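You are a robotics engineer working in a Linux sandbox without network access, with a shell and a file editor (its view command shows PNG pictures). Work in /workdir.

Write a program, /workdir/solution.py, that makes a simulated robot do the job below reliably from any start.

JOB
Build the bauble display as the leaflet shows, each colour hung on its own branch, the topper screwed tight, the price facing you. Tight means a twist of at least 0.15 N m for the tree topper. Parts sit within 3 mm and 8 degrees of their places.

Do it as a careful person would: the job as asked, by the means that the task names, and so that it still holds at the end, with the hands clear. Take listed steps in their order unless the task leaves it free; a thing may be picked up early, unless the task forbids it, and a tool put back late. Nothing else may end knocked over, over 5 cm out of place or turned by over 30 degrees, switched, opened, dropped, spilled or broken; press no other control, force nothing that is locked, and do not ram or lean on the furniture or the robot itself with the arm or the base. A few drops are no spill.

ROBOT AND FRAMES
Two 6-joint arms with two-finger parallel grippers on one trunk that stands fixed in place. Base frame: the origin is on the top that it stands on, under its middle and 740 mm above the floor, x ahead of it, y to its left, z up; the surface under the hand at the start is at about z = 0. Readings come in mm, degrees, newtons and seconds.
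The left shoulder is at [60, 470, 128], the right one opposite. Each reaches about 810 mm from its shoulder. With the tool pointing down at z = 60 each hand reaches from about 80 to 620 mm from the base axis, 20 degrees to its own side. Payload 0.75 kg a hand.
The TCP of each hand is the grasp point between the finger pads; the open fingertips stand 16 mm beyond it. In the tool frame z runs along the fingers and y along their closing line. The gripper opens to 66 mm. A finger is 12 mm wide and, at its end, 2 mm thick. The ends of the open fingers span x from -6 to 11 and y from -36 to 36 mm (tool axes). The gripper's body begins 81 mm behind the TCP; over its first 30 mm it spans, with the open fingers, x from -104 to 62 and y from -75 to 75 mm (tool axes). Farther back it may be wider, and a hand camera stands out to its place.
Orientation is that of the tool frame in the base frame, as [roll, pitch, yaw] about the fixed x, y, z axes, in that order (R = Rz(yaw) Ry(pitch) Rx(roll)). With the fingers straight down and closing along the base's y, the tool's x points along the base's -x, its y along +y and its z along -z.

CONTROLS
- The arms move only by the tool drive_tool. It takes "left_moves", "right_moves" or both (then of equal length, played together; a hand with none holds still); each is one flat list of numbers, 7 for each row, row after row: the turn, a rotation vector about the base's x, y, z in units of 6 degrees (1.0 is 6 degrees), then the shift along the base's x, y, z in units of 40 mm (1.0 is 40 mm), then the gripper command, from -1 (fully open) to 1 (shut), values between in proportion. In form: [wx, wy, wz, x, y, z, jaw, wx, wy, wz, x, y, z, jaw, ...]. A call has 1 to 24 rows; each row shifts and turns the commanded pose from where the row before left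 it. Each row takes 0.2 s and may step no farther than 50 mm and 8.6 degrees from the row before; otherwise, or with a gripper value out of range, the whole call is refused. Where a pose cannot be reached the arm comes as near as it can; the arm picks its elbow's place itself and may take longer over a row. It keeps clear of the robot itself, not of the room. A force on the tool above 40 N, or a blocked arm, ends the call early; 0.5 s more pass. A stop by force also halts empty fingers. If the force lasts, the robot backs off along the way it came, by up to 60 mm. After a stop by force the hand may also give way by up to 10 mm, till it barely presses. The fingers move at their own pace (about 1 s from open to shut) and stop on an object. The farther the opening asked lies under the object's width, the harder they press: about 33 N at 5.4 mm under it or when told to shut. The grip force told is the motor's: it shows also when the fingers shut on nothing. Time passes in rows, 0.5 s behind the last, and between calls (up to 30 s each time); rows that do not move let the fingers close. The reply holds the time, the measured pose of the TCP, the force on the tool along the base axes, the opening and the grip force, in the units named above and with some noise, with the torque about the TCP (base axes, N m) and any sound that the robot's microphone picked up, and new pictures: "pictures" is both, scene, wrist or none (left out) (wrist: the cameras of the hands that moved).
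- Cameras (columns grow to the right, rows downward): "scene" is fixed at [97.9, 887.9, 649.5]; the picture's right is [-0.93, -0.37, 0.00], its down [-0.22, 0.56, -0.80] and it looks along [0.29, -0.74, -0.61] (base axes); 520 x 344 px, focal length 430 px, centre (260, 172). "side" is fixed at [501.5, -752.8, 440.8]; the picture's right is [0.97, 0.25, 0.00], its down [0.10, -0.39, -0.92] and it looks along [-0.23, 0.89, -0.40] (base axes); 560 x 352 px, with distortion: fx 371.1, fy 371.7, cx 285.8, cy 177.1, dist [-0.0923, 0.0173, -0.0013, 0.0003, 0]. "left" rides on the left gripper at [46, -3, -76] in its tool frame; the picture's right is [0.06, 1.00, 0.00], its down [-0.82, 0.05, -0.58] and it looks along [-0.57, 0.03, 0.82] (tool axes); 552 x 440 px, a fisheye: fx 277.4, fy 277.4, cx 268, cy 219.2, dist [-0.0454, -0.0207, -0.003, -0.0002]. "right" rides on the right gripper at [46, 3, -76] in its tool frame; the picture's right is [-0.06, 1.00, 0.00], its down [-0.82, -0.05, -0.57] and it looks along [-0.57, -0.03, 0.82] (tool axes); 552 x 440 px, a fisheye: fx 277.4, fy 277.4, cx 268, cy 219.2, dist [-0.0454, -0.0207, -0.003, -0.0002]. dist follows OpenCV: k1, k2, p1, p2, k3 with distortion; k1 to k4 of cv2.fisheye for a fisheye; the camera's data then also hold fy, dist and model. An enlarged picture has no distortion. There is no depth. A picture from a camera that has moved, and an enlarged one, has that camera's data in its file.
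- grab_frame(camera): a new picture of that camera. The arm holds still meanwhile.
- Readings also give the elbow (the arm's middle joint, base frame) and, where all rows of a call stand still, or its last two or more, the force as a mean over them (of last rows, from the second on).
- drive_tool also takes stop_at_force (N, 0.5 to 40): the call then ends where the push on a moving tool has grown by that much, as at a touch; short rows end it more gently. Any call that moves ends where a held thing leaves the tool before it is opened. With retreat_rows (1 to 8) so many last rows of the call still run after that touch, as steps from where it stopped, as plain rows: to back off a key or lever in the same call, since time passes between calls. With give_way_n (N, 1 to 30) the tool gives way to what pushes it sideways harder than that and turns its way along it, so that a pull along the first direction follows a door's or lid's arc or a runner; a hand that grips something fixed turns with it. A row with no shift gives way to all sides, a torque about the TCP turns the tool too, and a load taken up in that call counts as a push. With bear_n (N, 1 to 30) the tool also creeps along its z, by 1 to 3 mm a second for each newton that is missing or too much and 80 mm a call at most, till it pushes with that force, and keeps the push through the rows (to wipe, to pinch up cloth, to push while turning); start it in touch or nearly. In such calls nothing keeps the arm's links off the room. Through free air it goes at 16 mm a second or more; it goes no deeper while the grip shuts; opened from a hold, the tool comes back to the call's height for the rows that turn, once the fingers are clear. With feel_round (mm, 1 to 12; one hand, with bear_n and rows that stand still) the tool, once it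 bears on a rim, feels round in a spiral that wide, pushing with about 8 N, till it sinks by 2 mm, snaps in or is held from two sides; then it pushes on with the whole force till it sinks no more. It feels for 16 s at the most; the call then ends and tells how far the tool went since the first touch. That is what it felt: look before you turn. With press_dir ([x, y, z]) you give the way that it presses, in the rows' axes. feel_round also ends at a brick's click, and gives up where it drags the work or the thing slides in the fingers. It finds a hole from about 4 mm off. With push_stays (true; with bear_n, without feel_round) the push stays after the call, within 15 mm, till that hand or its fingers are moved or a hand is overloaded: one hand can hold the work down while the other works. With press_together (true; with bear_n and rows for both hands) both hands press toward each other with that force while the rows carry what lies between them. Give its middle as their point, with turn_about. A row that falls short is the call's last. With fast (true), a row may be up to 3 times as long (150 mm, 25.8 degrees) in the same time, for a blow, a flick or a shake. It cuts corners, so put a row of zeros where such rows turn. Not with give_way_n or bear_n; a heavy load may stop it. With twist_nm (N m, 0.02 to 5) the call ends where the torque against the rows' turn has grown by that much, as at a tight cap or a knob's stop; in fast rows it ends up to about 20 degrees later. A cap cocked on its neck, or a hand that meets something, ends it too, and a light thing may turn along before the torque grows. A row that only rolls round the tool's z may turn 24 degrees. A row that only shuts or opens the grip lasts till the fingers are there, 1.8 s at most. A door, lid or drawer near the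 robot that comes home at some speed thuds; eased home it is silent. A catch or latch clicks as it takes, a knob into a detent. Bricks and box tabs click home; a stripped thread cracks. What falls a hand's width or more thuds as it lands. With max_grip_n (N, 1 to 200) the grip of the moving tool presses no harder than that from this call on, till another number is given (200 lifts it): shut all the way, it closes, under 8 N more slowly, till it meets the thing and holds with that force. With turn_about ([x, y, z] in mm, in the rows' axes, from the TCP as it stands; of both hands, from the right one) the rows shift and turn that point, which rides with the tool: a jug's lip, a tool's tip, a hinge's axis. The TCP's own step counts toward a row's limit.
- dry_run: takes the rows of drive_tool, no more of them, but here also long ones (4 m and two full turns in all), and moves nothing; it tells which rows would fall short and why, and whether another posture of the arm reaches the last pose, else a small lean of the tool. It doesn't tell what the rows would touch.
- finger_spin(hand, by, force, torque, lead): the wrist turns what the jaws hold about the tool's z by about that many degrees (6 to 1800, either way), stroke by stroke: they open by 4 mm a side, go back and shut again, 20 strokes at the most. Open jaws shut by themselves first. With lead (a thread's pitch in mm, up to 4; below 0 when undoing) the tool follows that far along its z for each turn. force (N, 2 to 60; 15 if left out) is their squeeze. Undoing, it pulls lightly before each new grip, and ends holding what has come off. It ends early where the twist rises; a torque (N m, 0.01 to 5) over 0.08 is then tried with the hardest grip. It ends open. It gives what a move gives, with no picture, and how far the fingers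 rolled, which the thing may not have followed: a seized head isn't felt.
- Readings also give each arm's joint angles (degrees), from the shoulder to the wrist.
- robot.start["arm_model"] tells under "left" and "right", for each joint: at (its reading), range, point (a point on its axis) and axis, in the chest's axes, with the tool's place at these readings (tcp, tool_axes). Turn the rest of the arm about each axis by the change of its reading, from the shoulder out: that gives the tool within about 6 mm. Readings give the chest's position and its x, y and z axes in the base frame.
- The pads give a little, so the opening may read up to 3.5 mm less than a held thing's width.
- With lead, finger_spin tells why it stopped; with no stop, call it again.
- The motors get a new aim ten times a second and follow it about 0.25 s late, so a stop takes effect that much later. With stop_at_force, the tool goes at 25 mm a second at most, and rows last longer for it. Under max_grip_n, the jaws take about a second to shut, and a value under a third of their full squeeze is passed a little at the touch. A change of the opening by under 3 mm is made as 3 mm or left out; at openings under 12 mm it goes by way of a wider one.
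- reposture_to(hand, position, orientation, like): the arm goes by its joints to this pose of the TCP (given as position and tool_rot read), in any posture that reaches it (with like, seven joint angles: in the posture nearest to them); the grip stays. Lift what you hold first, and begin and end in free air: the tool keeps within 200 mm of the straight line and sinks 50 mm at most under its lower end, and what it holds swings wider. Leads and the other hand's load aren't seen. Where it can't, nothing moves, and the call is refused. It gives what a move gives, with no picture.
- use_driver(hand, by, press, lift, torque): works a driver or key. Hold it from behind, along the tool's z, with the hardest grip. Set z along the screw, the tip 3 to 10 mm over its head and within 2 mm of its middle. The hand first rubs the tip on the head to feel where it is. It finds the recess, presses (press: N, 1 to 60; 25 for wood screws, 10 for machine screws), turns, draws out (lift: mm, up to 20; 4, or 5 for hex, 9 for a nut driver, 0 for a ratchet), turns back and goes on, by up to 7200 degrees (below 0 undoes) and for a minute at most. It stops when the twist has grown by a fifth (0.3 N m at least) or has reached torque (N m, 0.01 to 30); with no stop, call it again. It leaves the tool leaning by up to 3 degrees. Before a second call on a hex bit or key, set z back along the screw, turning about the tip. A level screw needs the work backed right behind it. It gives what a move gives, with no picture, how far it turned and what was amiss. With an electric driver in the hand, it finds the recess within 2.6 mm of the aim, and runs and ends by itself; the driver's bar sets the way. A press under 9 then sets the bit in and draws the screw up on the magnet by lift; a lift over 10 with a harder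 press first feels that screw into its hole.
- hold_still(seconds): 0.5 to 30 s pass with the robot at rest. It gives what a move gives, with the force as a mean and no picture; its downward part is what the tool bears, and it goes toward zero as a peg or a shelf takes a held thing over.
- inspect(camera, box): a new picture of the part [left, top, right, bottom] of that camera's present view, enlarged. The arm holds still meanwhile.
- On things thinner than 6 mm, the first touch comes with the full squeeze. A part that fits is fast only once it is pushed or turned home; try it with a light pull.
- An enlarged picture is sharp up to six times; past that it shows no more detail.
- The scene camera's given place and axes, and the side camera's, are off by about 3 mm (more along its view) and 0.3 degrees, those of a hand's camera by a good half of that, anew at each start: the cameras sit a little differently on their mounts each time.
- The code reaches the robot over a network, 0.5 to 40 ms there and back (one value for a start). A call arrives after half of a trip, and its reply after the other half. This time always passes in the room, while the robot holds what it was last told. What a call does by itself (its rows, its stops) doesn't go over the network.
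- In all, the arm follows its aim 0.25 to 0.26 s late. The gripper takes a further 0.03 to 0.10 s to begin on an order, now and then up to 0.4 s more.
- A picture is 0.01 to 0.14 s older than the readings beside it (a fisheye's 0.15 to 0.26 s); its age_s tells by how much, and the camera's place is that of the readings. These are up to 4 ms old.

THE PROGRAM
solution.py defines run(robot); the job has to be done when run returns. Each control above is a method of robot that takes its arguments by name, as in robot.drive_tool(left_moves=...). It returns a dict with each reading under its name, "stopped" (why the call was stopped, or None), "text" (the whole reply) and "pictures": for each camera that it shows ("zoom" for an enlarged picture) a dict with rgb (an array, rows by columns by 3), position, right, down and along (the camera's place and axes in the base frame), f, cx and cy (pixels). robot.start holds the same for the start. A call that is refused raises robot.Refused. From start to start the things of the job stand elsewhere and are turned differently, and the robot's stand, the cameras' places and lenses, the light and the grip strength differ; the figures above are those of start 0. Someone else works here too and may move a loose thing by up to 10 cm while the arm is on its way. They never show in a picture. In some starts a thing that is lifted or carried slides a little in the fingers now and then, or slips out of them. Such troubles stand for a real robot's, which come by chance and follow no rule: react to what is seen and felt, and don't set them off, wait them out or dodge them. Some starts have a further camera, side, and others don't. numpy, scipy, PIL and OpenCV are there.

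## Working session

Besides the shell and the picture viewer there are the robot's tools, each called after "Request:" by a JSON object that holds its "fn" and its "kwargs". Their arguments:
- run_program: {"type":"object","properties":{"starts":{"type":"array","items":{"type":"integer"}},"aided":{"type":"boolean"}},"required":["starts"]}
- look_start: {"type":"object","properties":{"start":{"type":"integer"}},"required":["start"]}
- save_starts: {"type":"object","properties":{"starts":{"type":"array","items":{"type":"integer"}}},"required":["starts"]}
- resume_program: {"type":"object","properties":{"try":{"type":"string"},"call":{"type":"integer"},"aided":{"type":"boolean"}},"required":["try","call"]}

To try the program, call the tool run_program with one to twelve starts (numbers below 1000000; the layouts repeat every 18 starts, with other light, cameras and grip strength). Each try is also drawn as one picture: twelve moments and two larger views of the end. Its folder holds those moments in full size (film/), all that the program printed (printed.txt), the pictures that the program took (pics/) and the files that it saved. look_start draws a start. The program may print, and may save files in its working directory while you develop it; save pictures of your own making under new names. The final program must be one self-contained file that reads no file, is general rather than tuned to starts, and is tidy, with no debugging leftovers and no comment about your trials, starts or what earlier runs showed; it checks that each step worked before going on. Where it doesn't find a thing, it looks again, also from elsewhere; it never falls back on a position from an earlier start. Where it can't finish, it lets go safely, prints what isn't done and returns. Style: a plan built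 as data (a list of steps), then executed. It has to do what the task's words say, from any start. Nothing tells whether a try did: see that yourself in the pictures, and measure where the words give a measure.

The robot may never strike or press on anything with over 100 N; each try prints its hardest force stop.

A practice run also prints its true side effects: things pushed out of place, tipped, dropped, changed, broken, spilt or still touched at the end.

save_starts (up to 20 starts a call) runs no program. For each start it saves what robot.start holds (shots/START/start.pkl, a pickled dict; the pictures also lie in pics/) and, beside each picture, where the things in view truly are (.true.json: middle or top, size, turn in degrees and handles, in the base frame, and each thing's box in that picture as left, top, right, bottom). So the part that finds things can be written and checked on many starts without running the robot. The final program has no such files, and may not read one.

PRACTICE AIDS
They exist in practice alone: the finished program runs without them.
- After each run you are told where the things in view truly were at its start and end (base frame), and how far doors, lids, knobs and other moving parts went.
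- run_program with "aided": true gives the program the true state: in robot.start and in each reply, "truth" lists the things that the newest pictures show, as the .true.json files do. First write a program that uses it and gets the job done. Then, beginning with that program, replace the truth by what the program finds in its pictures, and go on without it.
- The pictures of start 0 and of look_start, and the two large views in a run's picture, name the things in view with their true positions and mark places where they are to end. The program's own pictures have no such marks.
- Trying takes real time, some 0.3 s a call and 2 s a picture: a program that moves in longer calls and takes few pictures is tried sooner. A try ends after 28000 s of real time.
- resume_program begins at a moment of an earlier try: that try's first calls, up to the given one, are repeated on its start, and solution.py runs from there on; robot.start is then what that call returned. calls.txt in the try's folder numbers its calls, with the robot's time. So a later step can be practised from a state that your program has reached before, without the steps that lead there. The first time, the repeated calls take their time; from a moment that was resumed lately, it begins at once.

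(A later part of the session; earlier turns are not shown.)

```bash
cd /workdir && cat src/c_vision.py
```

```text
# ---------------------------------------------------------------- pictures

def ramp(x, zero, one):
    return np.clip((x - zero) / (one - zero), 0, 1)


# How much a pixel looks like each material, from its redness u, blueness v and lightness l,
# all as logarithms and measured against the table top.
MATERIALS = {
    "brass": lambda u, v, l: ramp(v, -0.27, -0.5) * ramp(u, -0.05, 0.08) * ramp(u, 0.9, 0.7),
    "near brass": lambda u, v, l: ramp(cv2.GaussianBlur(MATERIALS["brass"](u, v, l), (0, 0), 5), 0, 0.3),
    "green": lambda u, v, l: ramp(u, -0.05, -0.25) * ramp(v, 0.1, -0.03),
    "brown": lambda u, v, l: ramp(u, 0.04, 0.11) * ramp(u, 0.55, 0.4) * ramp(u + v, -0.08, -0.02) * ramp(v, 0.08, 0.0) * ramp(l, -0.1, -0.4),
    "wood": lambda u, v, l: ramp(u, 0.03, 0.09) * ramp(u, 0.45, 0.3) * ramp(v, -0.06, -0.15) * ramp(v, -0.55, -0.4) * ramp(l, -0.7, -0.3),
    "bead": lambda u, v, l: ramp(u, 0.03, 0.09) * ramp(u, 0.45, 0.3) * ramp(v, -0.06, -0.15) * ramp(v, -0.55, -0.4) * ramp(l, -1.6, -1.1),
    "marble": lambda u, v, l: ramp(l + 3 * v, -0.2, 0.5) * ramp(np.abs(u), 0.1, 0.05),
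    "red": lambda u, v, l: ramp(u, 0.45, 0.75) * ramp(v - 0.2 * u, 0.08, -0.04),
    "pink": lambda u, v, l: ramp(u, 0.2, 0.4) * ramp(v - 0.2 * u, -0.04, 0.08),
    "blue": lambda u, v, l: ramp(u, -0.05, -0.25) * ramp(v, 0.05, 0.2),
    "gold": lambda u, v, l: ramp(u, -0.05, 0.0) * ramp(u, 0.14, 0.09) * ramp(v, -0.03, -0.07) * ramp(v, -0.4, -0.3) * ramp(l, -1.2, -0.8),
    "plywood": lambda u, v, l: ramp(u, 0.04, 0.12) * ramp(u, 0.6, 0.45) * ramp(v, -0.03, -0.12) * ramp(v, -0.55, -0.4),
    "reddish": lambda u, v, l: ramp(u, 0.3, 0.55),
    "mirror": lambda u, v, l: np.maximum(ramp(u, 0.5, 0.7), ramp(u, -0.1, -0.3) * ramp(v, 0.05, 0.2)),
    "dark": lambda u, v, l: ramp(l, 0.2, -2.0),
}


def table_tint(rgb):
    """The colour of the table and the wall, which fill most of a wide picture."""
    c = rgb[::3, ::3].reshape(-1, 3) + 1.0
    u, v = np.log(c[:, 0] / c[:, 1]), np.log(c[:, 2] / c[:, 1])
    plain = (c[:, 1] > 60) & (np.abs(u) < 0.3) & (v > -0.45) & (v < 0.1)
    return np.exp([np.median(u[plain]), 0, np.median(v[plain])])


def sample(image, uv):
    xy = np.ascontiguousarray(uv, np.float32).reshape(-1, uv.shape[-2], 2)
    out = [cv2.remap(image, xy[k:k + 30000], None, cv2.INTER_LINEAR, borderMode=cv2.BORDER_REPLICATE) for k in range(0, len(xy), 30000)]
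    return np.concatenate(out).reshape(uv.shape[:-1] + image.shape[2:])


def camera_pose(data):
    axes = np.array([data["right"], data["down"], data["along"]], float).T
    return pose(data["position"], Rotation.from_matrix(axes).as_matrix())


def in_sight(eye, points, cover):
    """Which of some points an eye sees past some cover, given as (shapes, place, margin)."""
    clear = np.ones(len(points), bool)
    for shapes, place, margin in cover:
        back = inverse(place)
        there = carry(back, points)
        for shape in shapes:
            clear[clear] = ~shape.hides(carry(back, eye), there[clear], margin)
    return clear


class Picture:
    """A picture with its lens, its camera's pose, and what of the robot covers part of it."""

    def __init__(self, data, tint, camera=None, cover=()):
        self.camera, self.cover = camera_pose(data) if camera is None else camera, list(cover)
        self.f, self.centre = data["f"], np.array([data["cx"], data["cy"]]) - 0.5
        self.dist = data["dist"] if data.get("model") == "fisheye" else None
        self.colour = cv2.GaussianBlur(data["rgb"].astype(np.float32), (0, 0), 0.7) / tint.astype(np.float32)
        self.size = np.array(self.colour.shape[1::-1])
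        logs = np.log(self.colour + 6)
        u, v, green = logs[..., 0] - logs[..., 1], logs[..., 2] - logs[..., 1], logs[..., 1]
        plain = (np.abs(u) < 0.04) & (np.abs(v) < 0.04) & (green > np.log(70))
        level = np.median(green[plain]) if plain.mean() > 0.05 else np.log(140)
        self.features, self.maps = (u, v, green - level), {}
        self.unclaimed = np.ones(green.shape, np.float32)

    def material(self, name):
        if name not in self.maps:
            self.maps[name] = MATERIALS[name](*self.features).astype(np.float32)
        return self.maps[name]

    def bent(self, angle):
        return angle * (1 + sum(k * angle ** (2 * i + 2) for i, k in enumerate(self.dist)))

    def project(self, points):
        """Pixels of points given in the camera's frame."""
        if self.dist is None:
            return self.centre + self.f * points[:, :2] / np.maximum(points[:, 2:], 1e-3)
        r = np.linalg.norm(points[:, :2], axis=1, keepdims=True) + 1e-9
        return self.centre + self.f * points[:, :2] / r * self.bent(np.minimum(np.arctan2(r, points[:, 2:]), 1.3))

    def rays(self, uv):
        xy = (np.atleast_2d(uv) - self.centre) / self.f
        if self.dist is not None:
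            r, angles = np.linalg.norm(xy, axis=1, keepdims=True) + 1e-9, np.linspace(0, 1.3, 200)
            xy = xy / r * np.tan(np.interp(r, self.bent(angles), angles))
        return unit(np.c_[xy, np.ones(len(xy))])

    def shows(self, points, border=4):
        uv = self.project(points)
        return (unit(points)[:, 2] > 0.5) & np.all((uv > border) & (uv < self.size - 1 - border), axis=1)

    def share_in_view(self, points):
        """The share of some points of the room that lie in the picture, clear of the robot."""
        points = carry(inverse(self.camera), points)
        return (self.shows(points) & in_sight(np.zeros(3), points, self.cover)).mean()

    def claim(self, shapes, place):
        """Marks the pixels of a thing that has been found, so that they don't count for another."""
        seen = inverse(self.camera) @ place
        for shape in shapes:
            points = carry(seen, shape.outline(inverse(seen)[:3, 3], 4.0)[0])
            if len(points) > 2 and points[:, 2].min() > 20:
                hull = cv2.convexHull(np.round(self.project(points)).astype(np.int32))
                cv2.fillConvexPoly(self.unclaimed, hull, 0)
                cv2.polylines(self.unclaimed, [hull], True, 0, 7)


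# ---------------------------------------------------------------- fitting shapes to pictures

class Outline:
    """Points on the edges of a body that a picture should show."""

    def __init__(self, picture, shapes, place, others, gap=4.0):
        eye = inverse(place)[:3, 3]
        parts, names = [], []
        for shape in shapes:
            if shape.material is None:
                continue
            spacing = max(0.15, gap * np.linalg.norm(shape.a.reshape(-1, 3).mean(0) - eye) / picture.f)
            points, tangents, out, rim = shape.outline(eye, spacing)
            keep = picture.shows(carry(place, points))
            for other in shapes:
                if other is not shape and keep.any():
                    beyond = (rim[keep, None] & (other.material == shape.material)) * (points[keep] - eye)
                    keep[keep] = ~other.hides(eye, points[keep] + beyond, -0.05)
            parts.append(np.c_[points, tangents, out, rim][keep])
            names += [shape.material] * int(keep.sum())
        table = np.vstack(parts)
        keep = in_sight(np.zeros(3), carry(place, table[:, :3]), others)
        table, self.names = table[keep], np.array(names)[keep]
        self.picture, self.points, self.rim = picture, table[:, :3], table[:, 9] > 0
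        self.uv = self.pixels(place)
        self.tolerance = np.clip(0.3 * picture.f / np.linalg.norm(self.points - eye, axis=1), 1, 2)
        along = unit(self.pixels(place, 0.05 * table[:, 3:6]) - self.uv)
        self.normals = along[:, ::-1] * [1, -1]
        self.normals *= np.where(((self.pixels(place, 0.05 * table[:, 6:9]) - self.uv) * self.normals).sum(1) < 0, -1, 1)[:, None]

    def pixels(self, place, offset=0.0):
        return self.picture.project(carry(place, self.points + offset))

    def edges(self, reach):
        """For each point the offset of the likeliest edge along its normal, and a weight."""
        steps = np.arange(-reach - 3, reach + 3.1, 0.5)
        uv = self.uv[:, None] + steps[:, None] * self.normals[:, None]
        side = self.normals[:, None, ::-1] * [1.2, -1.2]
        colour = sum(sample(self.picture.colour, uv + k * side) for k in (-1, 0, 1)) / 3
        change = np.linalg.norm(colour[:, 2:] - colour[:, :-2], axis=2)
        slope, level = change[:, 4:-4], colour[:, 6:-6].mean(2) + 25
        peak = (slope[:, 1:-1] >= slope[:, :-2]) & (slope[:, 1:-1] > slope[:, 2:])
        trust = ramp(slope[:, 1:-1] / level, 0.015, 0.09) * peak
        for name in set(self.names):
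            rows = self.names == name
            m = sample(self.picture.material(name), uv[rows])
            inner, outer = m[:, 2:-10], m[:, 10:-2]
            if name in ("dark", "marble"):
                trust[rows] *= ramp(inner - outer, 0.0, 0.1)
            elif name == "plywood":
                trust[rows] *= 0.3 + 0.7 * inner
            elif name == "mirror":
                trust[rows] = (ramp((slope[:, 1:-1] - change[:, 10:]) / level, 0.01, 0.06) * peak)[rows] * (1 - 0.9 * outer)
            else:
                trust[rows] *= np.where(self.rim[rows, None], 0.15 * inner + 0.85 * ramp(inner - outer, 0, 0.4), np.minimum(inner, outer))
        offsets = steps[6:-6]
        score = trust * np.exp(-0.8 * (offsets / reach) ** 2) * (slope[:, 1:-1] / (slope.max(1, keepdims=True) + 1e-6)) ** 0.3
        rows, best = np.arange(len(score)), score.argmax(1)
        a, b, c = slope[rows, best], slope[rows, best + 1], slope[rows, best + 2]
        return offsets[best] + 0.25 * np.clip((c - a) / (2 * b - a - c + 1e-6), -1, 1), trust[rows, best]

    def slide(self, reach, turns=(0,)):
        """The shift and turn in the picture that best lays the outline on its materials."""
        blur = max(1.5, reach / 16)
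        grid = np.array(list(product(np.arange(-reach, reach + 1, blur), repeat=2)))
        chosen = np.flatnonzero(self.rim)[::max(1, int(self.rim.sum()) // 150)]
        middle, best = self.uv.mean(0), (-np.inf, self.uv)
        slopes = {}
        for name in set(self.names[chosen]):
            smooth = cv2.GaussianBlur(self.picture.material(name), (0, 0), blur)
            slopes[name] = np.dstack(np.gradient(smooth)[::-1])
        for angle in turns:
            R = rot_z(angle)[:2, :2]
            uv, score = middle + (self.uv - middle) @ R.T, np.zeros(len(grid))
            for name, slope in slopes.items():
                rows = chosen[self.names[chosen] == name]
                score -= (sample(slope, uv[rows] + grid[:, None]) * (self.normals[rows] @ R.T)).sum((1, 2))
            score *= 1 - 0.15 * (grid ** 2).sum(1) / reach ** 2
            if score.max() > best[0]:
                best = (score.max(), uv + grid[score.argmax()])
        return best[1]


class Fit:
    """Finds the numbers x for which layout(x) explains some pictures.

    layout(x) lists, for each picture, (picture, targets, cover): targets are (shapes, place) pairs to
    be matched, cover are (shapes, place, margin) that may hide them; a place is in the camera's frame.
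    """

    def __init__(self, layout, spread, start=0.0, slide=0, turns=(0,), reaches=(10, 6, 4, 2.5, 2)):
        spread = np.asarray(spread, float)
        self.layout, self.prior = layout, np.linalg.inv(spread) if spread.ndim == 2 else np.diag(spread ** -2.0)
        self.x, self.information = np.zeros(len(spread)) + start, self.prior
        self.support, self.counts = [], []
        if slide:
            outlines, slopes = self.linear()
            for outline, J in zip(outlines, slopes):
                if outline.rim.sum() > 10:
                    moved = (outline.slide(slide, turns) - outline.uv).ravel()
                    A, w = J.reshape(-1, len(self.x)), 3.0 / len(J)
                    self.information = self.information + w * A.T @ A
                    self.x = self.x + np.linalg.solve(self.information, w * A.T @ (moved - A @ self.x))
        for reach in reaches:
            self.refine(reach)

    def places(self, x):
        return [place for _, targets, _ in self.layout(x) for _, place in targets]

    def linear(self):
        outlines = [Outline(picture, shapes, place, [(s, p, 0.3) for k, (s, p) in enumerate(targets) if k != i] + list(cover))
                    for picture, targets, cover in self.layout(self.x) for i, (shapes, place) in enumerate(targets)]
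        varied = [self.places(self.x + 0.01 * e) for e in np.eye(len(self.x))]
        return outlines, [np.stack([o.pixels(v[k]) - o.uv for v in varied], axis=2) / 0.01 for k, o in enumerate(outlines)]

    def refine(self, reach):
        self.outlines, slopes = self.linear()
        self.counts = [len(o.uv) for o in self.outlines]
        self.support = [0.0] * len(self.counts)
        if not sum(self.counts):
            return
        A = np.vstack([np.einsum("nk,nkx->nx", o.normals, J) for o, J in zip(self.outlines, slopes)])
        offsets, trust = np.hstack([o.edges(reach) for o in self.outlines if len(o.uv)])
        step = np.zeros(len(self.x))
        for scale in np.geomspace(reach, max(0.5, reach / 5), 6):
            w = trust / (1 + ((offsets - A @ step) / scale) ** 2) ** 2 / max(1.5, reach / 2) ** 2
            self.information = self.prior + (A.T * w) @ A
            step = np.linalg.solve(self.information, (A.T * w) @ offsets - self.prior @ self.x)
        self.x = self.x + step
        self.found = (np.abs(offsets - A @ step) < np.hstack([o.tolerance for o in self.outlines])) & (trust > 0.25)
        self.support = [part.mean() if len(part) else 0.0 for part in np.split(self.found, np.cumsum(self.counts)[:-1])]

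    def doubt(self):
        return np.sqrt(np.diag(np.linalg.inv(self.information)))


def fit_body(pictures, shapes, place, spread, cover=(), **options):
    """The pose near a guess at which some shapes lie on their edges in some pictures."""
    eyes = [inverse(picture.camera) for picture in pictures]
    hidden = [picture.cover + [(other, eye @ at, 0.5) for other, at in cover] for picture, eye in zip(pictures, eyes)]
    fit = Fit(lambda x: [(picture, [(shapes, eye @ nudged(place, x))], others) for picture, eye, others in zip(pictures, eyes, hidden)],
              spread, **options)
    return nudged(place, fit.x), fit


def best_fit(pictures, shapes, place, spread, cover, slide, enough, turns=(0,)):
    """Like fit_body, but where too little of the outline is found it tries again from farther off."""
    fits = []
    for options in (dict(), dict(slide=slide / 2, turns=turns), dict(slide=slide, turns=turns)):
        fits.append(fit_body(pictures, shapes, place, spread, cover, reaches=(14, 10, 6, 4, 2.5, 2), **options))
        if min(fits[-1][1].support) > enough:
            break
    return max(fits, key=lambda found: np.dot(found[1].support, found[1].counts))


def likeness(picture, probes, places):
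    """For each of some poses, how well a part's probes show their materials."""
    seen, score = inverse(picture.camera) @ places, 1.0
    for material, share, points in probes:
        points = (points @ seen[:, :3, :3].transpose(0, 2, 1) + seen[:, None, :3, 3]).reshape(-1, 3)
        values = sample(picture.material(material) * picture.unclaimed, picture.project(points).reshape(len(places), -1, 2))
        score = score * (values * picture.shows(points).reshape(values.shape)).mean(1) / share
    return score


def sightings(picture, probes, rests, spots, most):
    """The likeliest poses of a part that rests in one of some ways at one of some spots."""
    material, _, points = probes[0]
    places = np.tile(rests[0], (len(spots), 1, 1))
    places[:, :2, 3] += spots
    core = carry(inverse(rests[0]), ring(5, 0, 5) + [0, 0, carry(rests[0], points)[:, 2].mean()])
    spots = spots[likeness(picture, [(material, 1, core)], places) > 0.1]
    if not len(spots):
        return []
    places = np.tile(np.array(rests), (len(spots), 1, 1, 1))
    places[:, :, :2, 3] += spots[:, None]
    places = places.reshape(-1, 4, 4)
    score = np.hstack([likeness(picture, probes, part) for part in np.array_split(places, 1 + len(places) // 20000)])
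    found = []
    while score.max() > 0.35 and len(found) < most:
        near = np.linalg.norm(places[:, :2, 3] - places[score.argmax(), :2, 3], axis=1) < 20
        best = np.flatnonzero(near & (score > 0.93 * score.max()))
        found.append(places[best[np.linalg.norm(places[best, :2, 3] - places[best, :2, 3].mean(0), axis=1).argmin()]])
        score[near] = 0
    return found
```

```bash
cd /workdir && cat src/d_models.py
```

```text
# ---------------------------------------------------------------- the hand's shape

WIDEST = 66.0
PAD = np.array([3.4, 0.0, 16.0])
PALM = Body([block((-35, -75, -100), (22, 75, -79)), block((20, -9, -93), (63, 9, -71)),
             block((-105, -28, -150), (-55, 28, -108)), block((-60, -32, -200), (28, 32, -100))], 12)


def finger(sign, width, sections, material=None):
    """A finger from its cross sections: (z, least x, most x, inner y, outer y)."""
    return Solid([(x, sign * (width / 2 + y), z) for z, x0, x1, y0, y1 in sections for x in (x0, x1) for y in (y0, y1)],
                 material, creases=False)


@lru_cache(None)
def fingers(width):
    sections = [(16, -2, 8.5, 0, 2), (-52, -29, 31, 2.5, 25), (-80, -20, 20, 3.5, 25)]
    return Body([finger(sign, width, sections) for sign in (1, -1)], 8)


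def fingertips(width):
    return [finger(sign, width, [(16, -1.4, 7.6, 0, 1.6), (0, -7.6, 11, 1.2, 7.2)], "dark") for sign in (1, -1)]


# ---------------------------------------------------------------- the kit

BASE_TOP, POST_TOP, STUD_TOP = 30.0, 269.0, 283.0
ROD, BEAD = 3.5, 6.0
SLOT = np.array([0.0, -48.0, BASE_TOP])
POST = Body([Solid(np.vstack([rectangle(4, 4, BASE_TOP), rectangle(4, 4, 265), rectangle(2.9, 2.9, POST_TOP)]), "brass", creases=False),
             lathe([(2.9, POST_TOP), (2.9, STUD_TOP - 1.5), (2.0, STUD_TOP)], "brass", 16)])
SLAB = Body([Solid(np.vstack([rectangle(65, 65, 0, 4), rectangle(65, 65, BASE_TOP - 0.1, 4)])),
             Face(rectangle(65, 65, BASE_TOP, 4), (0, 0, 1), "marble"),
             Face(rectangle(15.3, 2.2, BASE_TOP, centre=SLOT[:2]), (0, 0, 1))], 8)


def spun(step, rest=pose(), whole=360):
    return [upright(0, 0, 0, yaw) @ rest for yaw in np.arange(0, whole, step)]


class Grip:
    """The tool's pose on a part that has a point between the pads, some way behind their ends; span is the part's width there."""

    def __init__(self, span, point, azimuth, tilt, depth, roll=0.0, frame=pose()):
        self.tool = frame @ pose(point, pointing(azimuth, tilt) @ rot_z(roll)) @ pose((0, 0, depth) - PAD)
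        self.span, self.opening = span, span + (18 if 10 < span < 35 else 13)


def all_round(span, point, depth, attitudes):
    """Grips from every side of a round part, with some pairs of tilt and roll."""
    return [Grip(span, point, azimuth, tilt, depth, roll) for tilt, roll in attitudes for azimuth in range(0, 360, 10)]


class Kind:
    """Every kind of part tells:

    body: its shapes.
    half: half the length of the post that it covers.
    probes: (material, share, points), where that share of the points shows the material from any side.
    crisp: the share of its outline that a picture may be expected to show.
    slide: how far a picture may move it in the hand without good reason.
    standing, lying: its poses at the origin as it is laid out, and as it may be after a fall.
    plain: how many of its probes and shapes are to be looked for after a fall, if not all.
    symmetries, flips: turns about its upright, and end over end, that leave it the same.
    grips, loose_grips, lying_grips: ways to hold it for fitting it, for standing it elsewhere, and for laying it elsewhere.
    """
    half, crisp, slide, plain, loose_grips, lying_grips = 0.0, 0.6, 3.0, None, [], []
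    symmetries, flips = [pose()], [pose()]


class Sleeve(Kind):
    crisp, symmetries, flips = 0.85, spun(10), [pose(), pose(R=rot_x(180))]

    def __init__(self, height):
        self.half = half = height / 2
        self.body = Body([lathe([(11, -half), (11, half)], "brown"),
                          Face(ring(6.3, half, 16), (0, 0, 1)), Face(ring(6.3, -half, 16), (0, 0, -1))])
        self.probes = [("brown", 0.9, np.vstack([ring(7, z, 4) for z in np.linspace(3 - half, half - 8, 5)]))]
        self.standing, self.lying = [pose((0, 0, half))], spun(15, pose((0, 0, 11), rot_y(90)), 180)
        self.grips = all_round(22, (0, 0, half - 11), 9, [(49, 0)])
        self.loose_grips = all_round(22, (0, 0, half - 11), 7, [(0, 0), (25, 0), (38, 0), (50, 0), (60, 0), (30, 180), (45, 180)])
        self.lying_grips = all_round(22, (0, 0, half - 14), 4, product((30, 45, 60, 75, 90), (0, 180)))
        if height < 50:
            self.lying_grips += [Grip(height, (0, 0, 0), 0, tilt, 3, frame=pose(R=rot_x(90))) for tilt in range(0, 360, 15)]


class Branch(Kind):
    half, crisp, symmetries = 7.0, 0.75, spun(180)
    standing = lying = spun(2, pose((0, 0, 7)), 180)

    def __init__(self, hangers):
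        self.hangers = hangers
        beads = np.array([(side * (x + d), 0, 0) for side in (1, -1) for x in hangers for d in (-13, 13)], float)
        self.end = beads[:, 0].max()
        shapes = [block((-12, -12, -7), (12, 12, 7), "green")] + [Rod((12 * s, 0, 0), (self.end * s, 0, 0), ROD, "green") for s in (1, -1)]
        shapes += [ball(bead, BEAD, "bead") for bead in beads] + [Face(rectangle(4.15, 4.15, z), (0, 0, z / 7)) for z in (7, -7)]
        self.body = Body(shapes)
        rod = [(side * x, 0, 0) for side in (1, -1) for x in (20, *hangers)]
        self.probes = [("green", 0.9, np.vstack([rectangle(8, 8, 3), rod])), ("wood", 0.9, beads)]
        self.grips = [Grip(24, (-5, 0, 3.5), 0, 47, 6, frame=end) for end in self.symmetries]
        self.deep_grips = [Grip(24, (0, 0, 0), 0, 48, 11, frame=end) for end in self.symmetries]
        self.loose_grips = [Grip(24, (0, 0, 3.5), 0, tilt, 6, frame=end) for end in self.symmetries for tilt in (0, 15, 30, 45)]
        self.loose_grips += [Grip(2 * ROD, (x, 0, 0), 0, tilt, 2.5, frame=end @ pose(R=rot_x(aside)))
                             for end in self.symmetries for x in (-24, 24) for aside in (20, -20) for tilt in (0, 20)]


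class Topper(Kind):
    body = Body([lathe([(12, 0), (12, 10), (8, 12.5)], "brass"),
                 lathe([(8, 12.5), (14, 18), (16.7, 26), (15, 33.5), (5, 47.3)], "brass", 20),
                 lathe([(5, 47.3), (7.3, 52.5), (3.9, 58)], "brass", 16), lathe([(3.9, 58), (0.9, 82)], "brass", 12)])
    probes = [("brass", 0.85, np.vstack([ring(8, 4, 4), ring(12, 26, 6), [(0, 0, 40), (0, 0, 52), (0, 0, 62)]]))]
    standing, lying, symmetries = [pose()], spun(15, pose((-26, 0, 12), rot_y(80))), spun(10)
    grips = all_round(33, (0, 0, 27), 10, [(32, 0)])
    loose_grips = all_round(33, (0, 0, 27), 8, [(0, 0), (20, 0), (45, 0), (60, 0), (20, 180), (32, 180), (45, 180)])
    lying_grips = all_round(33, (0, 0, 27), 6, product(range(20, 145, 20), (0, 180)))


ANY_WAY = np.array([pose(R=R) for R in Rotation.random(40000, random_state=0).as_matrix()])
ARC = np.array([0.0, 0.0, 51.0])
HOOK = np.array([(x, 0, z) for x, z in [(0, 26), (0, 32.5), (-7.5, 40.5), (-7.5, 51), (-5.3, 56.3), (0, 58.5), (5.3, 56.3), (7.5, 51), (7.5, 49.3)]])
WIRE = along_edges(np.vstack([(0, 0, 20), HOOK[:-1]]), HOOK, 3.0)[0]


class Bauble(Kind):
    """Its hook opens toward +x."""
    slide, standing = 0.4, [upright(0, 0, 27, 90)]
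    plain, lying = 1, [pose((0, 0, 24))]
    grips = [Grip(1.6, ARC, 180, tilt, 0.5) for tilt in (41, 38, 44, 48, 53)]
    loose_grips = [Grip(40, (0, 0, 0), 0, 0, 6, frame=T) for T in ANY_WAY[:8000]]

    def __init__(self, colour):
        shapes = [ball((0, 0, 0), 20, "mirror"), lathe([(7.2, 18.5), (6, 26.2)], "brass", 12)]
        self.body = Body(shapes + [Rod(a, b, 0.8, "brass") for a, b in zip(HOOK, HOOK[1:])])
        self.probes = [(colour, 0.7 if colour == "red" else 0.5, np.vstack([ring(14, 0, 12), ring(8, -8, 4)])),
                       ("brass", 0.5, np.vstack([ring(4, 25, 6), ring(5, 21, 6)]))]


TAB = 8.0


class Tag(Kind):
    """Its price is on the side of -y, and its cut edges are dark."""
    plate = rectangle(29, 16, 0, 4, (0, TAB + 16))[:, [0, 2, 1]]
    body = Body([Solid(np.vstack([plate - (0, 2, 0), plate + (0, 2, 0)])), block((-15, -2, 0), (15, 2, TAB)),
                 Face(plate - (0, 2, 0), (0, -1, 0), "plywood"), Face(plate + (0, 2, 0), (0, 1, 0), "plywood"),
                 Face([(x * s, y * s, z) for s in (1, -1) for x, y, z in ((25, -2, 40), (28.8, -2, 37.4), (28.8, 2, 37.4), (25, 2, 40))], (0, 0, 1))])
    probes = [("reddish", 0.3, np.array(list(product(range(-16, 17, 4), [-2.0], (19, 24, 29))))),
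              ("plywood", 0.9, np.array([(x, -2, z) for x in (-25, 25) for z in (14, 24, 34)] + [(x, -2, 37.5) for x in (-15, 0, 15)]))]
    standing = spun(10, pose((0, 0, 4.5)))
    lying = [T for face in (90, -90) for T in spun(10, pose((0, 0, 2), rot_x(face)) @ pose((0, 0, -24)))]
    grips = [Grip(4, (-8, 0, 21), 0, tilt, 8, roll, end) for end, tilt, roll in product(spun(180), (28, 34, 22, 40), (0, 180))]
    loose_grips = [Grip(58, (0, 0, 28), 90, tilt, -2.6, roll, end) for end, tilt, roll in product(spun(180), (35, 45, 55), (0, 180))]
    lying_grips = [Grip(58, (0, 0, 24), 90, tilt, depth, roll, end)
                   for end, (tilt, depth), roll in product(spun(180), ((65, -0.5), (90, 1.5), (115, -0.5)), (0, 180))]


KIT = [("longest branch", Branch((65, 122)), 1), ("long branch", Branch((98,)), 1),
       ("short branch", Branch((74,)), 1), ("shortest branch", Branch((50,)), 1),
       ("long sleeve", Sleeve(75), 1), ("short sleeve", Sleeve(36), 3), ("topper", Topper(), 1),
       ("pink bauble", Bauble("pink"), 2), ("red bauble", Bauble("red"), 4), ("blue bauble", Bauble("blue"), 2),
       ("gold bauble", Bauble("gold"), 2), ("price tag", Tag(), 1)]


class Thing:
    """A part, with what is known of its pose: its place in the room, in the hand, or its seat on the base.

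    home is the place where it was laid out, goal the seat that it is being brought to, and
    tried lists the hand's poses in which it has been reached for.
    """

    def __init__(self, name, kind):
        self.name, self.kind, self.body, self.tried = name, kind, kind.body, []
        self.place = self.in_hand = self.seat = self.home = self.goal = None

    @property
    def lost(self):
        return self.place is None and self.in_hand is None


SPOTS = np.array(list(product(np.arange(30, 580, 2.5), np.arange(-320, 560, 2.5))))


def candidates(pictures, kind, most, fallen):
    """Poses at which some pictures may show a kind of part, each with its picture, its probes and how well its edges show."""
    ways = [(kind.standing, kind.probes, kind.body.shapes, [5, 5, 1.5, 0.3, 0.3, 12])]
    if fallen:
        ways.append((kind.lying, kind.probes[:kind.plain], kind.body.shapes[:kind.plain], [10, 10, 10, 5, 5, 12]))
    for picture, (rests, probes, shapes, spread) in product(pictures, ways):
        for guess in sightings(picture, probes, rests, SPOTS, most):
            if isinstance(kind, Tag) and carry(inverse(guess), picture.camera[:3, 3])[1] > 0:
                guess = guess @ upright(0, -4, 0, 180)
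            place, fit = fit_body([picture], shapes, guess, spread, reaches=(6, 4, 2.5, 2))
            yield place, picture, probes, fit.support[0] / kind.crisp * picture.share_in_view(kind.body.cloud_at(place)[:, :3])


def fit_hook(pictures, thing, cover):
    """The pose of a bauble whose ball is about where it is thought to be."""
    places = pose(thing.place[:3, 3]) @ ANY_WAY[ANY_WAY[:, 2, 2] > -0.6]
    score = np.prod([likeness(picture, [("near brass", 1, WIRE)], places) for picture in pictures], axis=0)
    fits = []
    for _ in range(6):
        guess = places[score.argmax()]
        score[(places[:, :3, :3] * guess[:3, :3]).sum((1, 2)) > 1 + 2 * np.cos(np.radians(35))] = 0
        fits.append(fit_body(pictures, thing.body.shapes, guess, [4, 4, 4, 6, 6, 6], cover, reaches=(14, 10, 6, 4, 2.5, 2)))
    return max(fits, key=lambda found: np.dot(found[1].support, found[1].counts))[0]


def recognise(pictures, things, fallen=False):
    """Gives a place to each lost thing that some pictures show well enough; the surest ones claim their pixels first."""
    def take(thing, place):
        thing.place = place
        for picture in pictures:
            picture.claim(thing.body.shapes, place)

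    for thing in things:
        if thing.place is not None:
            take(thing, thing.place)
    offers = {}
    for least, thing in product((0.9, 0.75, 0.6), things):
        if not thing.lost:
            continue
        kind = thing.kind
        if kind not in offers:
            offers[kind] = list(candidates(pictures, kind, 3 + sum(other.lost and other.kind is kind for other in things), fallen))
        rated = [(edges * min(1, likeness(picture, probes, place[None])[0]) ** 2, place) for place, picture, probes, edges in offers[kind]]
        for score, place in sorted(rated, key=lambda pair: -pair[0]):
            cloud = kind.body.cloud_at(place)
            if score > least and all(other.body.gap(other.place, cloud) > -3 for other in things if other.place is not None):
                take(thing, place)
                break
```

```bash
cd /workdir && cat src/e_arm.py
```

```text
# ---------------------------------------------------------------- the room

class Trouble(Exception):
    """Something did not go as it should."""


class BadGrip(Trouble):
    """The hand has to put down what it holds, and take it anew."""

    def __init__(self, arm):
        super().__init__("the %s does not sit well in the %s hand" % (arm.held.name, arm.side))


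class Lost(Trouble):
    """A thing has been looked for everywhere in vain."""


class Room:
    """What an arm has to keep clear of: a floor, large bodies with flat faces, and a cloud."""

    def __init__(self, floor, slabs, clouds):
        self.floor, self.slabs = floor, slabs
        self.cloud = np.vstack(clouds + [body.cloud_at(place) for body, place in slabs])

    def gaps(self, body, place):
        """The distances of a body from the floor and from all else."""
        own = body.cloud_at(place)
        return (own[:, 2] - own[:, 3]).min() - self.floor, min(body.gap(place, self.cloud), *(slab.gap(at, own) for slab, at in self.slabs))


PEDESTAL = Rod((0, 0, 0), (0, 0, 120), 72).cloud(20)


def limbs(side, q):
    points = chain(side, q)[1]
    return [Rod(points[1], points[2], 50), Rod(points[2], points[3], 38)]


def gaps(side, q, room, width, load=None):
    """The room to spare round each piece of an arm in a posture; load is a body with its pose in the hand."""
    tool, links = forward(side, q), limbs(side, q)
    own = np.vstack([PEDESTAL + [*SHOULDER[side][:2], 0, 0], links[0].cloud(20)])
    found = [*room.gaps(fingers(round(width)), tool), *np.subtract(room.gaps(PALM, tool), 5), PALM.gap(tool, own)]
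    found += [(link.distance(room.cloud[:, :3]) - room.cloud[:, 3]).min() - 15 for link in links]
    if load:
        found += [*room.gaps(load[0], tool @ load[1]), load[0].gap(tool @ load[1], own)]
    return np.array(found)


def sweep(side, a, b):
    """About how far the hand's farthest point goes between two postures."""
    d = difference(forward(side, b), forward(side, a))
    return max(np.linalg.norm(d[:3]) + 2.6 * np.linalg.norm(d[3:]), 3 * np.abs(b - a).max())


class Route:
    """Finds postures that lead from a start to a goal. The room to spare has to grow with the distance from them, up to a margin."""

    def __init__(self, side, start, goal, room_at, margin, growth):
        self.side, self.start, self.goal, self.room_at, self.margin, self.growth = side, start, goal, room_at, margin, growth
        self.ends, self.dice = [(end, room_at(end) - 1.5) for end in (start, goal)], np.random.default_rng(0)

    def clear(self, q):
        needed = [np.minimum(spare + 0.3 * far, max(spare.min(), 2) + self.growth * far)
                  for end, spare in self.ends for far in [sweep(self.side, end, q)]]
        return np.all(self.room_at(q) >= np.minimum(self.margin, np.minimum(*needed)))

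    def free(self, *way):
        steps = np.vstack([np.linspace(a, b, 2 + int(sweep(self.side, a, b) / 14))[1:] for a, b in zip(way, way[1:])])
        return all(map(self.clear, steps[np.argsort(np.arange(len(steps)) * 0.618 % 1)]))

    def stray(self, near, size, drift):
        """A posture at random round another one, or None."""
        q = joints_for(self.side, nudged(forward(self.side, near), size * self.dice.normal([*drift, 0, 0, 0], [40, 40, 40, 8, 8, 8])), near)
        return q if to_limits(q) > 4 and q[2] > JOINT_LOW[2] + 10 else None

    def branch(self, tree, q):
        for way in sorted(tree, key=lambda way: np.abs(way[-1] - q) @ [6, 6, 6, 3, 3, 2])[:2]:
            if self.free(way[-1], q):
                tree.append(way + [q])
                return tree[-1]

    def find(self, rise):
        """A way, found by growing a tree from each end, toward the shoulder and upward, or None."""
        if self.free(self.start, self.goal):
            return [self.start, self.goal]
        trees = [[self.start]], [[self.goal]]
        for k in range(700):
            near = self.start + (self.goal - self.start) * self.dice.choice([0, 1, self.dice.random()])
            drift = 25 * unit(SHOULDER[self.side] - forward(self.side, near)[:3, 3]) + [0, 0, rise]
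            q = self.stray(near, 0.3 + self.dice.random() * min(3, k / 25), drift)
            ways = [self.branch(tree, q) for tree in trees] if q is not None and self.room_at(q).min() > self.margin / 2 else [None]
            if all(ways):
                return self.pruned(ways[0] + ways[1][-2::-1])

    def cost(self, *way):
        """Grows with a way's length, and with the height from which a load would fall."""
        return sum(sweep(self.side, a, b) * max(130, forward(self.side, q)[2, 3]) ** 2 for a, b in zip(way, way[1:]) for q in (a, b))

    def pruned(self, way):
        for i in range(len(way) - 2, 0, -1):
            if self.cost(way[i - 1], way[i + 1]) < 1.15 * self.cost(*way[i - 1:i + 2]) and self.free(way[i - 1], way[i + 1]):
                del way[i]
        return way

    def lowered(self, way):
        """A shorter and lower way, found by trying small changes."""
        way = [q for a, b in zip(way, way[1:]) for q in (a, (a + b) / 2)] + way[-1:]
        for size, i in product(np.linspace(1, 0.3, 50), range(1, len(way) - 1)):
            q = self.stray(way[i] + self.dice.random() * 0.25 * (way[i - 1] + way[i + 1] - 2 * way[i]), size, (0, 0, 0))
            if q is not None and self.cost(way[i - 1], q, way[i + 1]) < 0.98 * self.cost(*way[i - 1:i + 2]) and self.free(way[i - 1], q, way[i + 1]):
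                way[i] = q
        return self.pruned(way)


# ---------------------------------------------------------------- an arm with its camera

class Arm:
    """Poses here are true ones: the joints' readings are corrected by calibrated offsets."""

    def __init__(self, cell, side):
        self.cell, self.side = cell, side
        self.offsets, self.opening, self.trace = np.zeros(6), WIDEST, []
        self.held, self.grip, self.taken, self.pinch = None, None, pose(), 0.0
        self.read = read_joints(side, cell.reply)
        self.trail = Trail(side)
        self.aim = self.trail.aim(self.read)
        start = cell.reply["pictures"][side]
        self.tint = table_tint(start["rgb"])
        self.lens = Picture(start, self.tint)
        self.mount = self.told_mount = inverse(forward(side, self.read)) @ self.lens.camera

    @property
    def q(self):
        return self.read + self.offsets

    @property
    def tool(self):
        return forward(self.side, self.q)

    @property
    def width(self):
        return self.cell.reply[self.side + "_grip_width"]

    @property
    def load(self):
        return self.held and (self.held.body, self.held.in_hand)

    def cloud(self):
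        return np.vstack([PALM.cloud_at(self.tool), fingers(round(self.width)).cloud_at(self.tool)] +
                         [limb.cloud(20) for limb in limbs(self.side, self.q)])

    def posture(self, tool, near=None):
        q = joints_for(self.side, tool, near)
        return q if to_limits(q) > 0 else None

    def spare(self, tools, room, width, load=None):
        """The least room round the arm, and in its joints, in some poses of its tool."""
        least = np.inf
        for q in map(self.posture, tools):
            if q is None or least < -20:
                return -99.0
            least = min(least, gaps(self.side, q, room, width, load).min(), 4 * to_limits(q) - 4)
        return least

    def drive(self, aims, rest=0, **options):
        """Plays commanded poses as rows. Tells whether they ran to their end."""
        jaw = 1 - 2 * float(np.clip(self.opening, 0, WIDEST)) / WIDEST
        aims = list(aims) + [aims[-1] if aims else self.aim] * rest
        for first in range(0, len(aims), 24):
            part = [self.aim] + aims[first:first + 24]
            steps = [difference(b, a) for a, b in zip(part, part[1:])]
            rows = [float(x) for d in steps for x in (*d[3:] / 6, *d[:3] / 40, jaw)]
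            reply = self.cell.call("drive_tool", **{self.side + "_moves": rows}, **options)
            short = any("out of reach" in key for key in reply)
            self.aim = self.trail.aim(self.read) if short else forward(self.side, self.read) if reply["stopped"] else part[-1]
            if self.held and self.width < self.pinch / 2:
                raise Trouble("the %s has slipped out of the %s hand" % (self.held.name, self.side))
            if short or reply["stopped"]:
                note("STOP", short, reply["stopped"])
                self.trail.age(0, 1000)
                return False
        return True

    def follow(self, postures, stride=30.0, rest=0, free=True, **options):
        """Goes through postures, commanding ahead of each joint by its friction and its sag.

        In free air, the miss at the end tells where the command really lies.
        """
        aims, start, here, step = [], self.q, self.q, np.zeros(6)
        for q in postures:
            step = q - here
            self.trail.push = np.where(np.abs(step) > 0.04, np.sign(step), self.trail.push)
            for between in np.linspace(here, q, 1 + int(np.ceil(sweep(self.side, here, q) / stride + 1e-6)))[1:]:
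                aim, last = self.trail.aim(between - self.offsets), (aims or [self.aim])[-1]
                d = difference(aim, last)
                count = int(max(np.linalg.norm(d[:3]) / 48, np.linalg.norm(d[3:]) / 8.4)) + 1
                aims += [nudged(last, d * (k + 1) / count) for k in range(count)]
            here = q
        arrived = self.drive(aims, rest, **options)
        moved = np.abs(self.q - start)
        self.trail.age(moved.max(), 1)
        if arrived and free:
            self.trail.learn(self.read, self.aim, np.abs(step) > np.where(moved > 0.12, 0.04, 0.25))
        return arrived

    def straight(self, start, end, near):
        """Postures along a straight line of the tool, or None where it leaves the arm's reach."""
        d, postures = difference(end, start), []
        for t in np.linspace(0, 1, 2 + int(np.linalg.norm(d * [1, 1, 1, 2, 2, 2]) / 20))[1:]:
            near = self.posture(nudged(start, d * t), near)
            if near is None:
                return None
            postures.append(near)
        return postures

    def move(self, tool, stride=12.0, **options):
        postures = self.straight(self.tool, tool, self.q)
        if postures is None:
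            raise Trouble("a place is out of the %s hand's reach" % self.side)
        self.trace.append(self.tool)
        return self.follow(postures, stride, **options)

    def retrace(self):
        """Backs out of close quarters by the way that the hand came in."""
        for tool in self.trace[::-1]:
            self.move(tool, 8, free=False)
        self.trace = []

    def settle(self, tool, point=PAD, within=np.inf):
        """Creeps up to a pose in free air, so that no joint has to turn back, and mends a small miss at a point of the hand."""
        way = difference(self.tool, tool)
        left = np.linalg.norm(way[:3])
        for short in [d for d in (7, 3) if left > d + 3]:
            self.move(nudged(tool, way * short / left), 6)
        for _ in range(4):
            self.move(tool, 6)
            miss = carry(tool, point) - carry(self.tool, point)
            if not within < np.linalg.norm(miss) < 8:
                break
        return miss

    def travel(self, tool, room):
        """Goes to a pose by a way that keeps clear of everything."""
        goal = self.posture(tool)
        if goal is None:
            raise Trouble("a place is out of the %s hand's reach" % self.side)
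        width = max(self.width, self.opening)
        for margin, growth in ((20, 0.12), (14, 0.05), (8, 0.02)):
            route = Route(self.side, self.q, goal, lambda q: gaps(self.side, q, room, width, self.load), margin, growth)
            way = self.held and route.find(8) or route.find(35)
            if way:
                break
        else:
            raise Trouble("there is no free way for the %s hand" % self.side)
        if margin < 20: note("TIGHT WAY", margin)
        self.trace = []
        if self.held and len(way) > 2:
            way = route.lowered(way)
        for q in way[1:]:
            ease = q + (self.q - q) * min(1, 15 / (sweep(self.side, self.q, q) + 1e-6))
            if not self.follow([ease, (ease + q) / 2, q], 40):
                raise Trouble("the %s hand was stopped on its way" % self.side)

    def open_to(self, width):
        self.opening = width
        self.drive([], 1)

    def close(self, force=200):
        self.opening = 0.0
        self.drive([], 1, max_grip_n=force)
        self.drive([], 2)
        self.pinch = self.width

    def pinches(self):
        """Whether the opening suits the grip; the pads give a little."""
        return -5.5 < self.width - self.grip.span < 2.5 and self.width >= self.pinch / 2

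    def release(self, place, opening=None):
        """Opens the hand on what it holds, which is then at some place, or lost."""
        self.held.place, self.held.in_hand, self.held = place, None, None
        self.open_to(opening or self.grip.opening)

    def view(self, point, distance, azimuth, tilt, above=0.1):
        """The tool's pose from which its camera has a point ahead, a little clear of the fingers."""
        R = pointing(azimuth, tilt)
        camera = pose(R=R) @ self.mount
        return pose(point - camera[:3, 3] - distance * unit(camera[:3, 2] - above * camera[:3, 1]), R)

    def zoom(self, points, margin=15):
        """An enlarged picture that takes in some points of the room, once the arm has come to rest."""
        self.cell.call("hold_still", seconds=0.7)
        uv = self.lens.project(carry(inverse(self.tool @ self.mount), points))
        low = np.clip(uv.min(0) - margin, 0, self.lens.size - 60)
        high = np.clip(uv.max(0) + margin, low + 60, self.lens.size)
        data = self.cell.call("inspect", camera=self.side, box=[int(x) for x in (*low, *high)])["pictures"]["zoom"]
        self.read = joints_for(self.side, camera_pose(data) @ inverse(self.told_mount), self.read)
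        return Picture(data, self.tint, self.tool @ self.mount, [(fingers(round(self.width + 1)).shapes, inverse(self.mount), 1.0)])

    def calibrate_mount(self):
        """Finds where the camera sits from where it sees the open fingertips."""
        tips = fingertips(self.width)
        picture = self.zoom(carry(self.tool, np.vstack([tip.corners for tip in tips])))
        fit = Fit(lambda x: [(picture, [(tips, inverse(shifted(self.told_mount, x)))], [])], [2.5] * 3, slide=30)
        if fit.support[0] > 0.2:
            self.mount = shifted(self.told_mount, fit.x)
```

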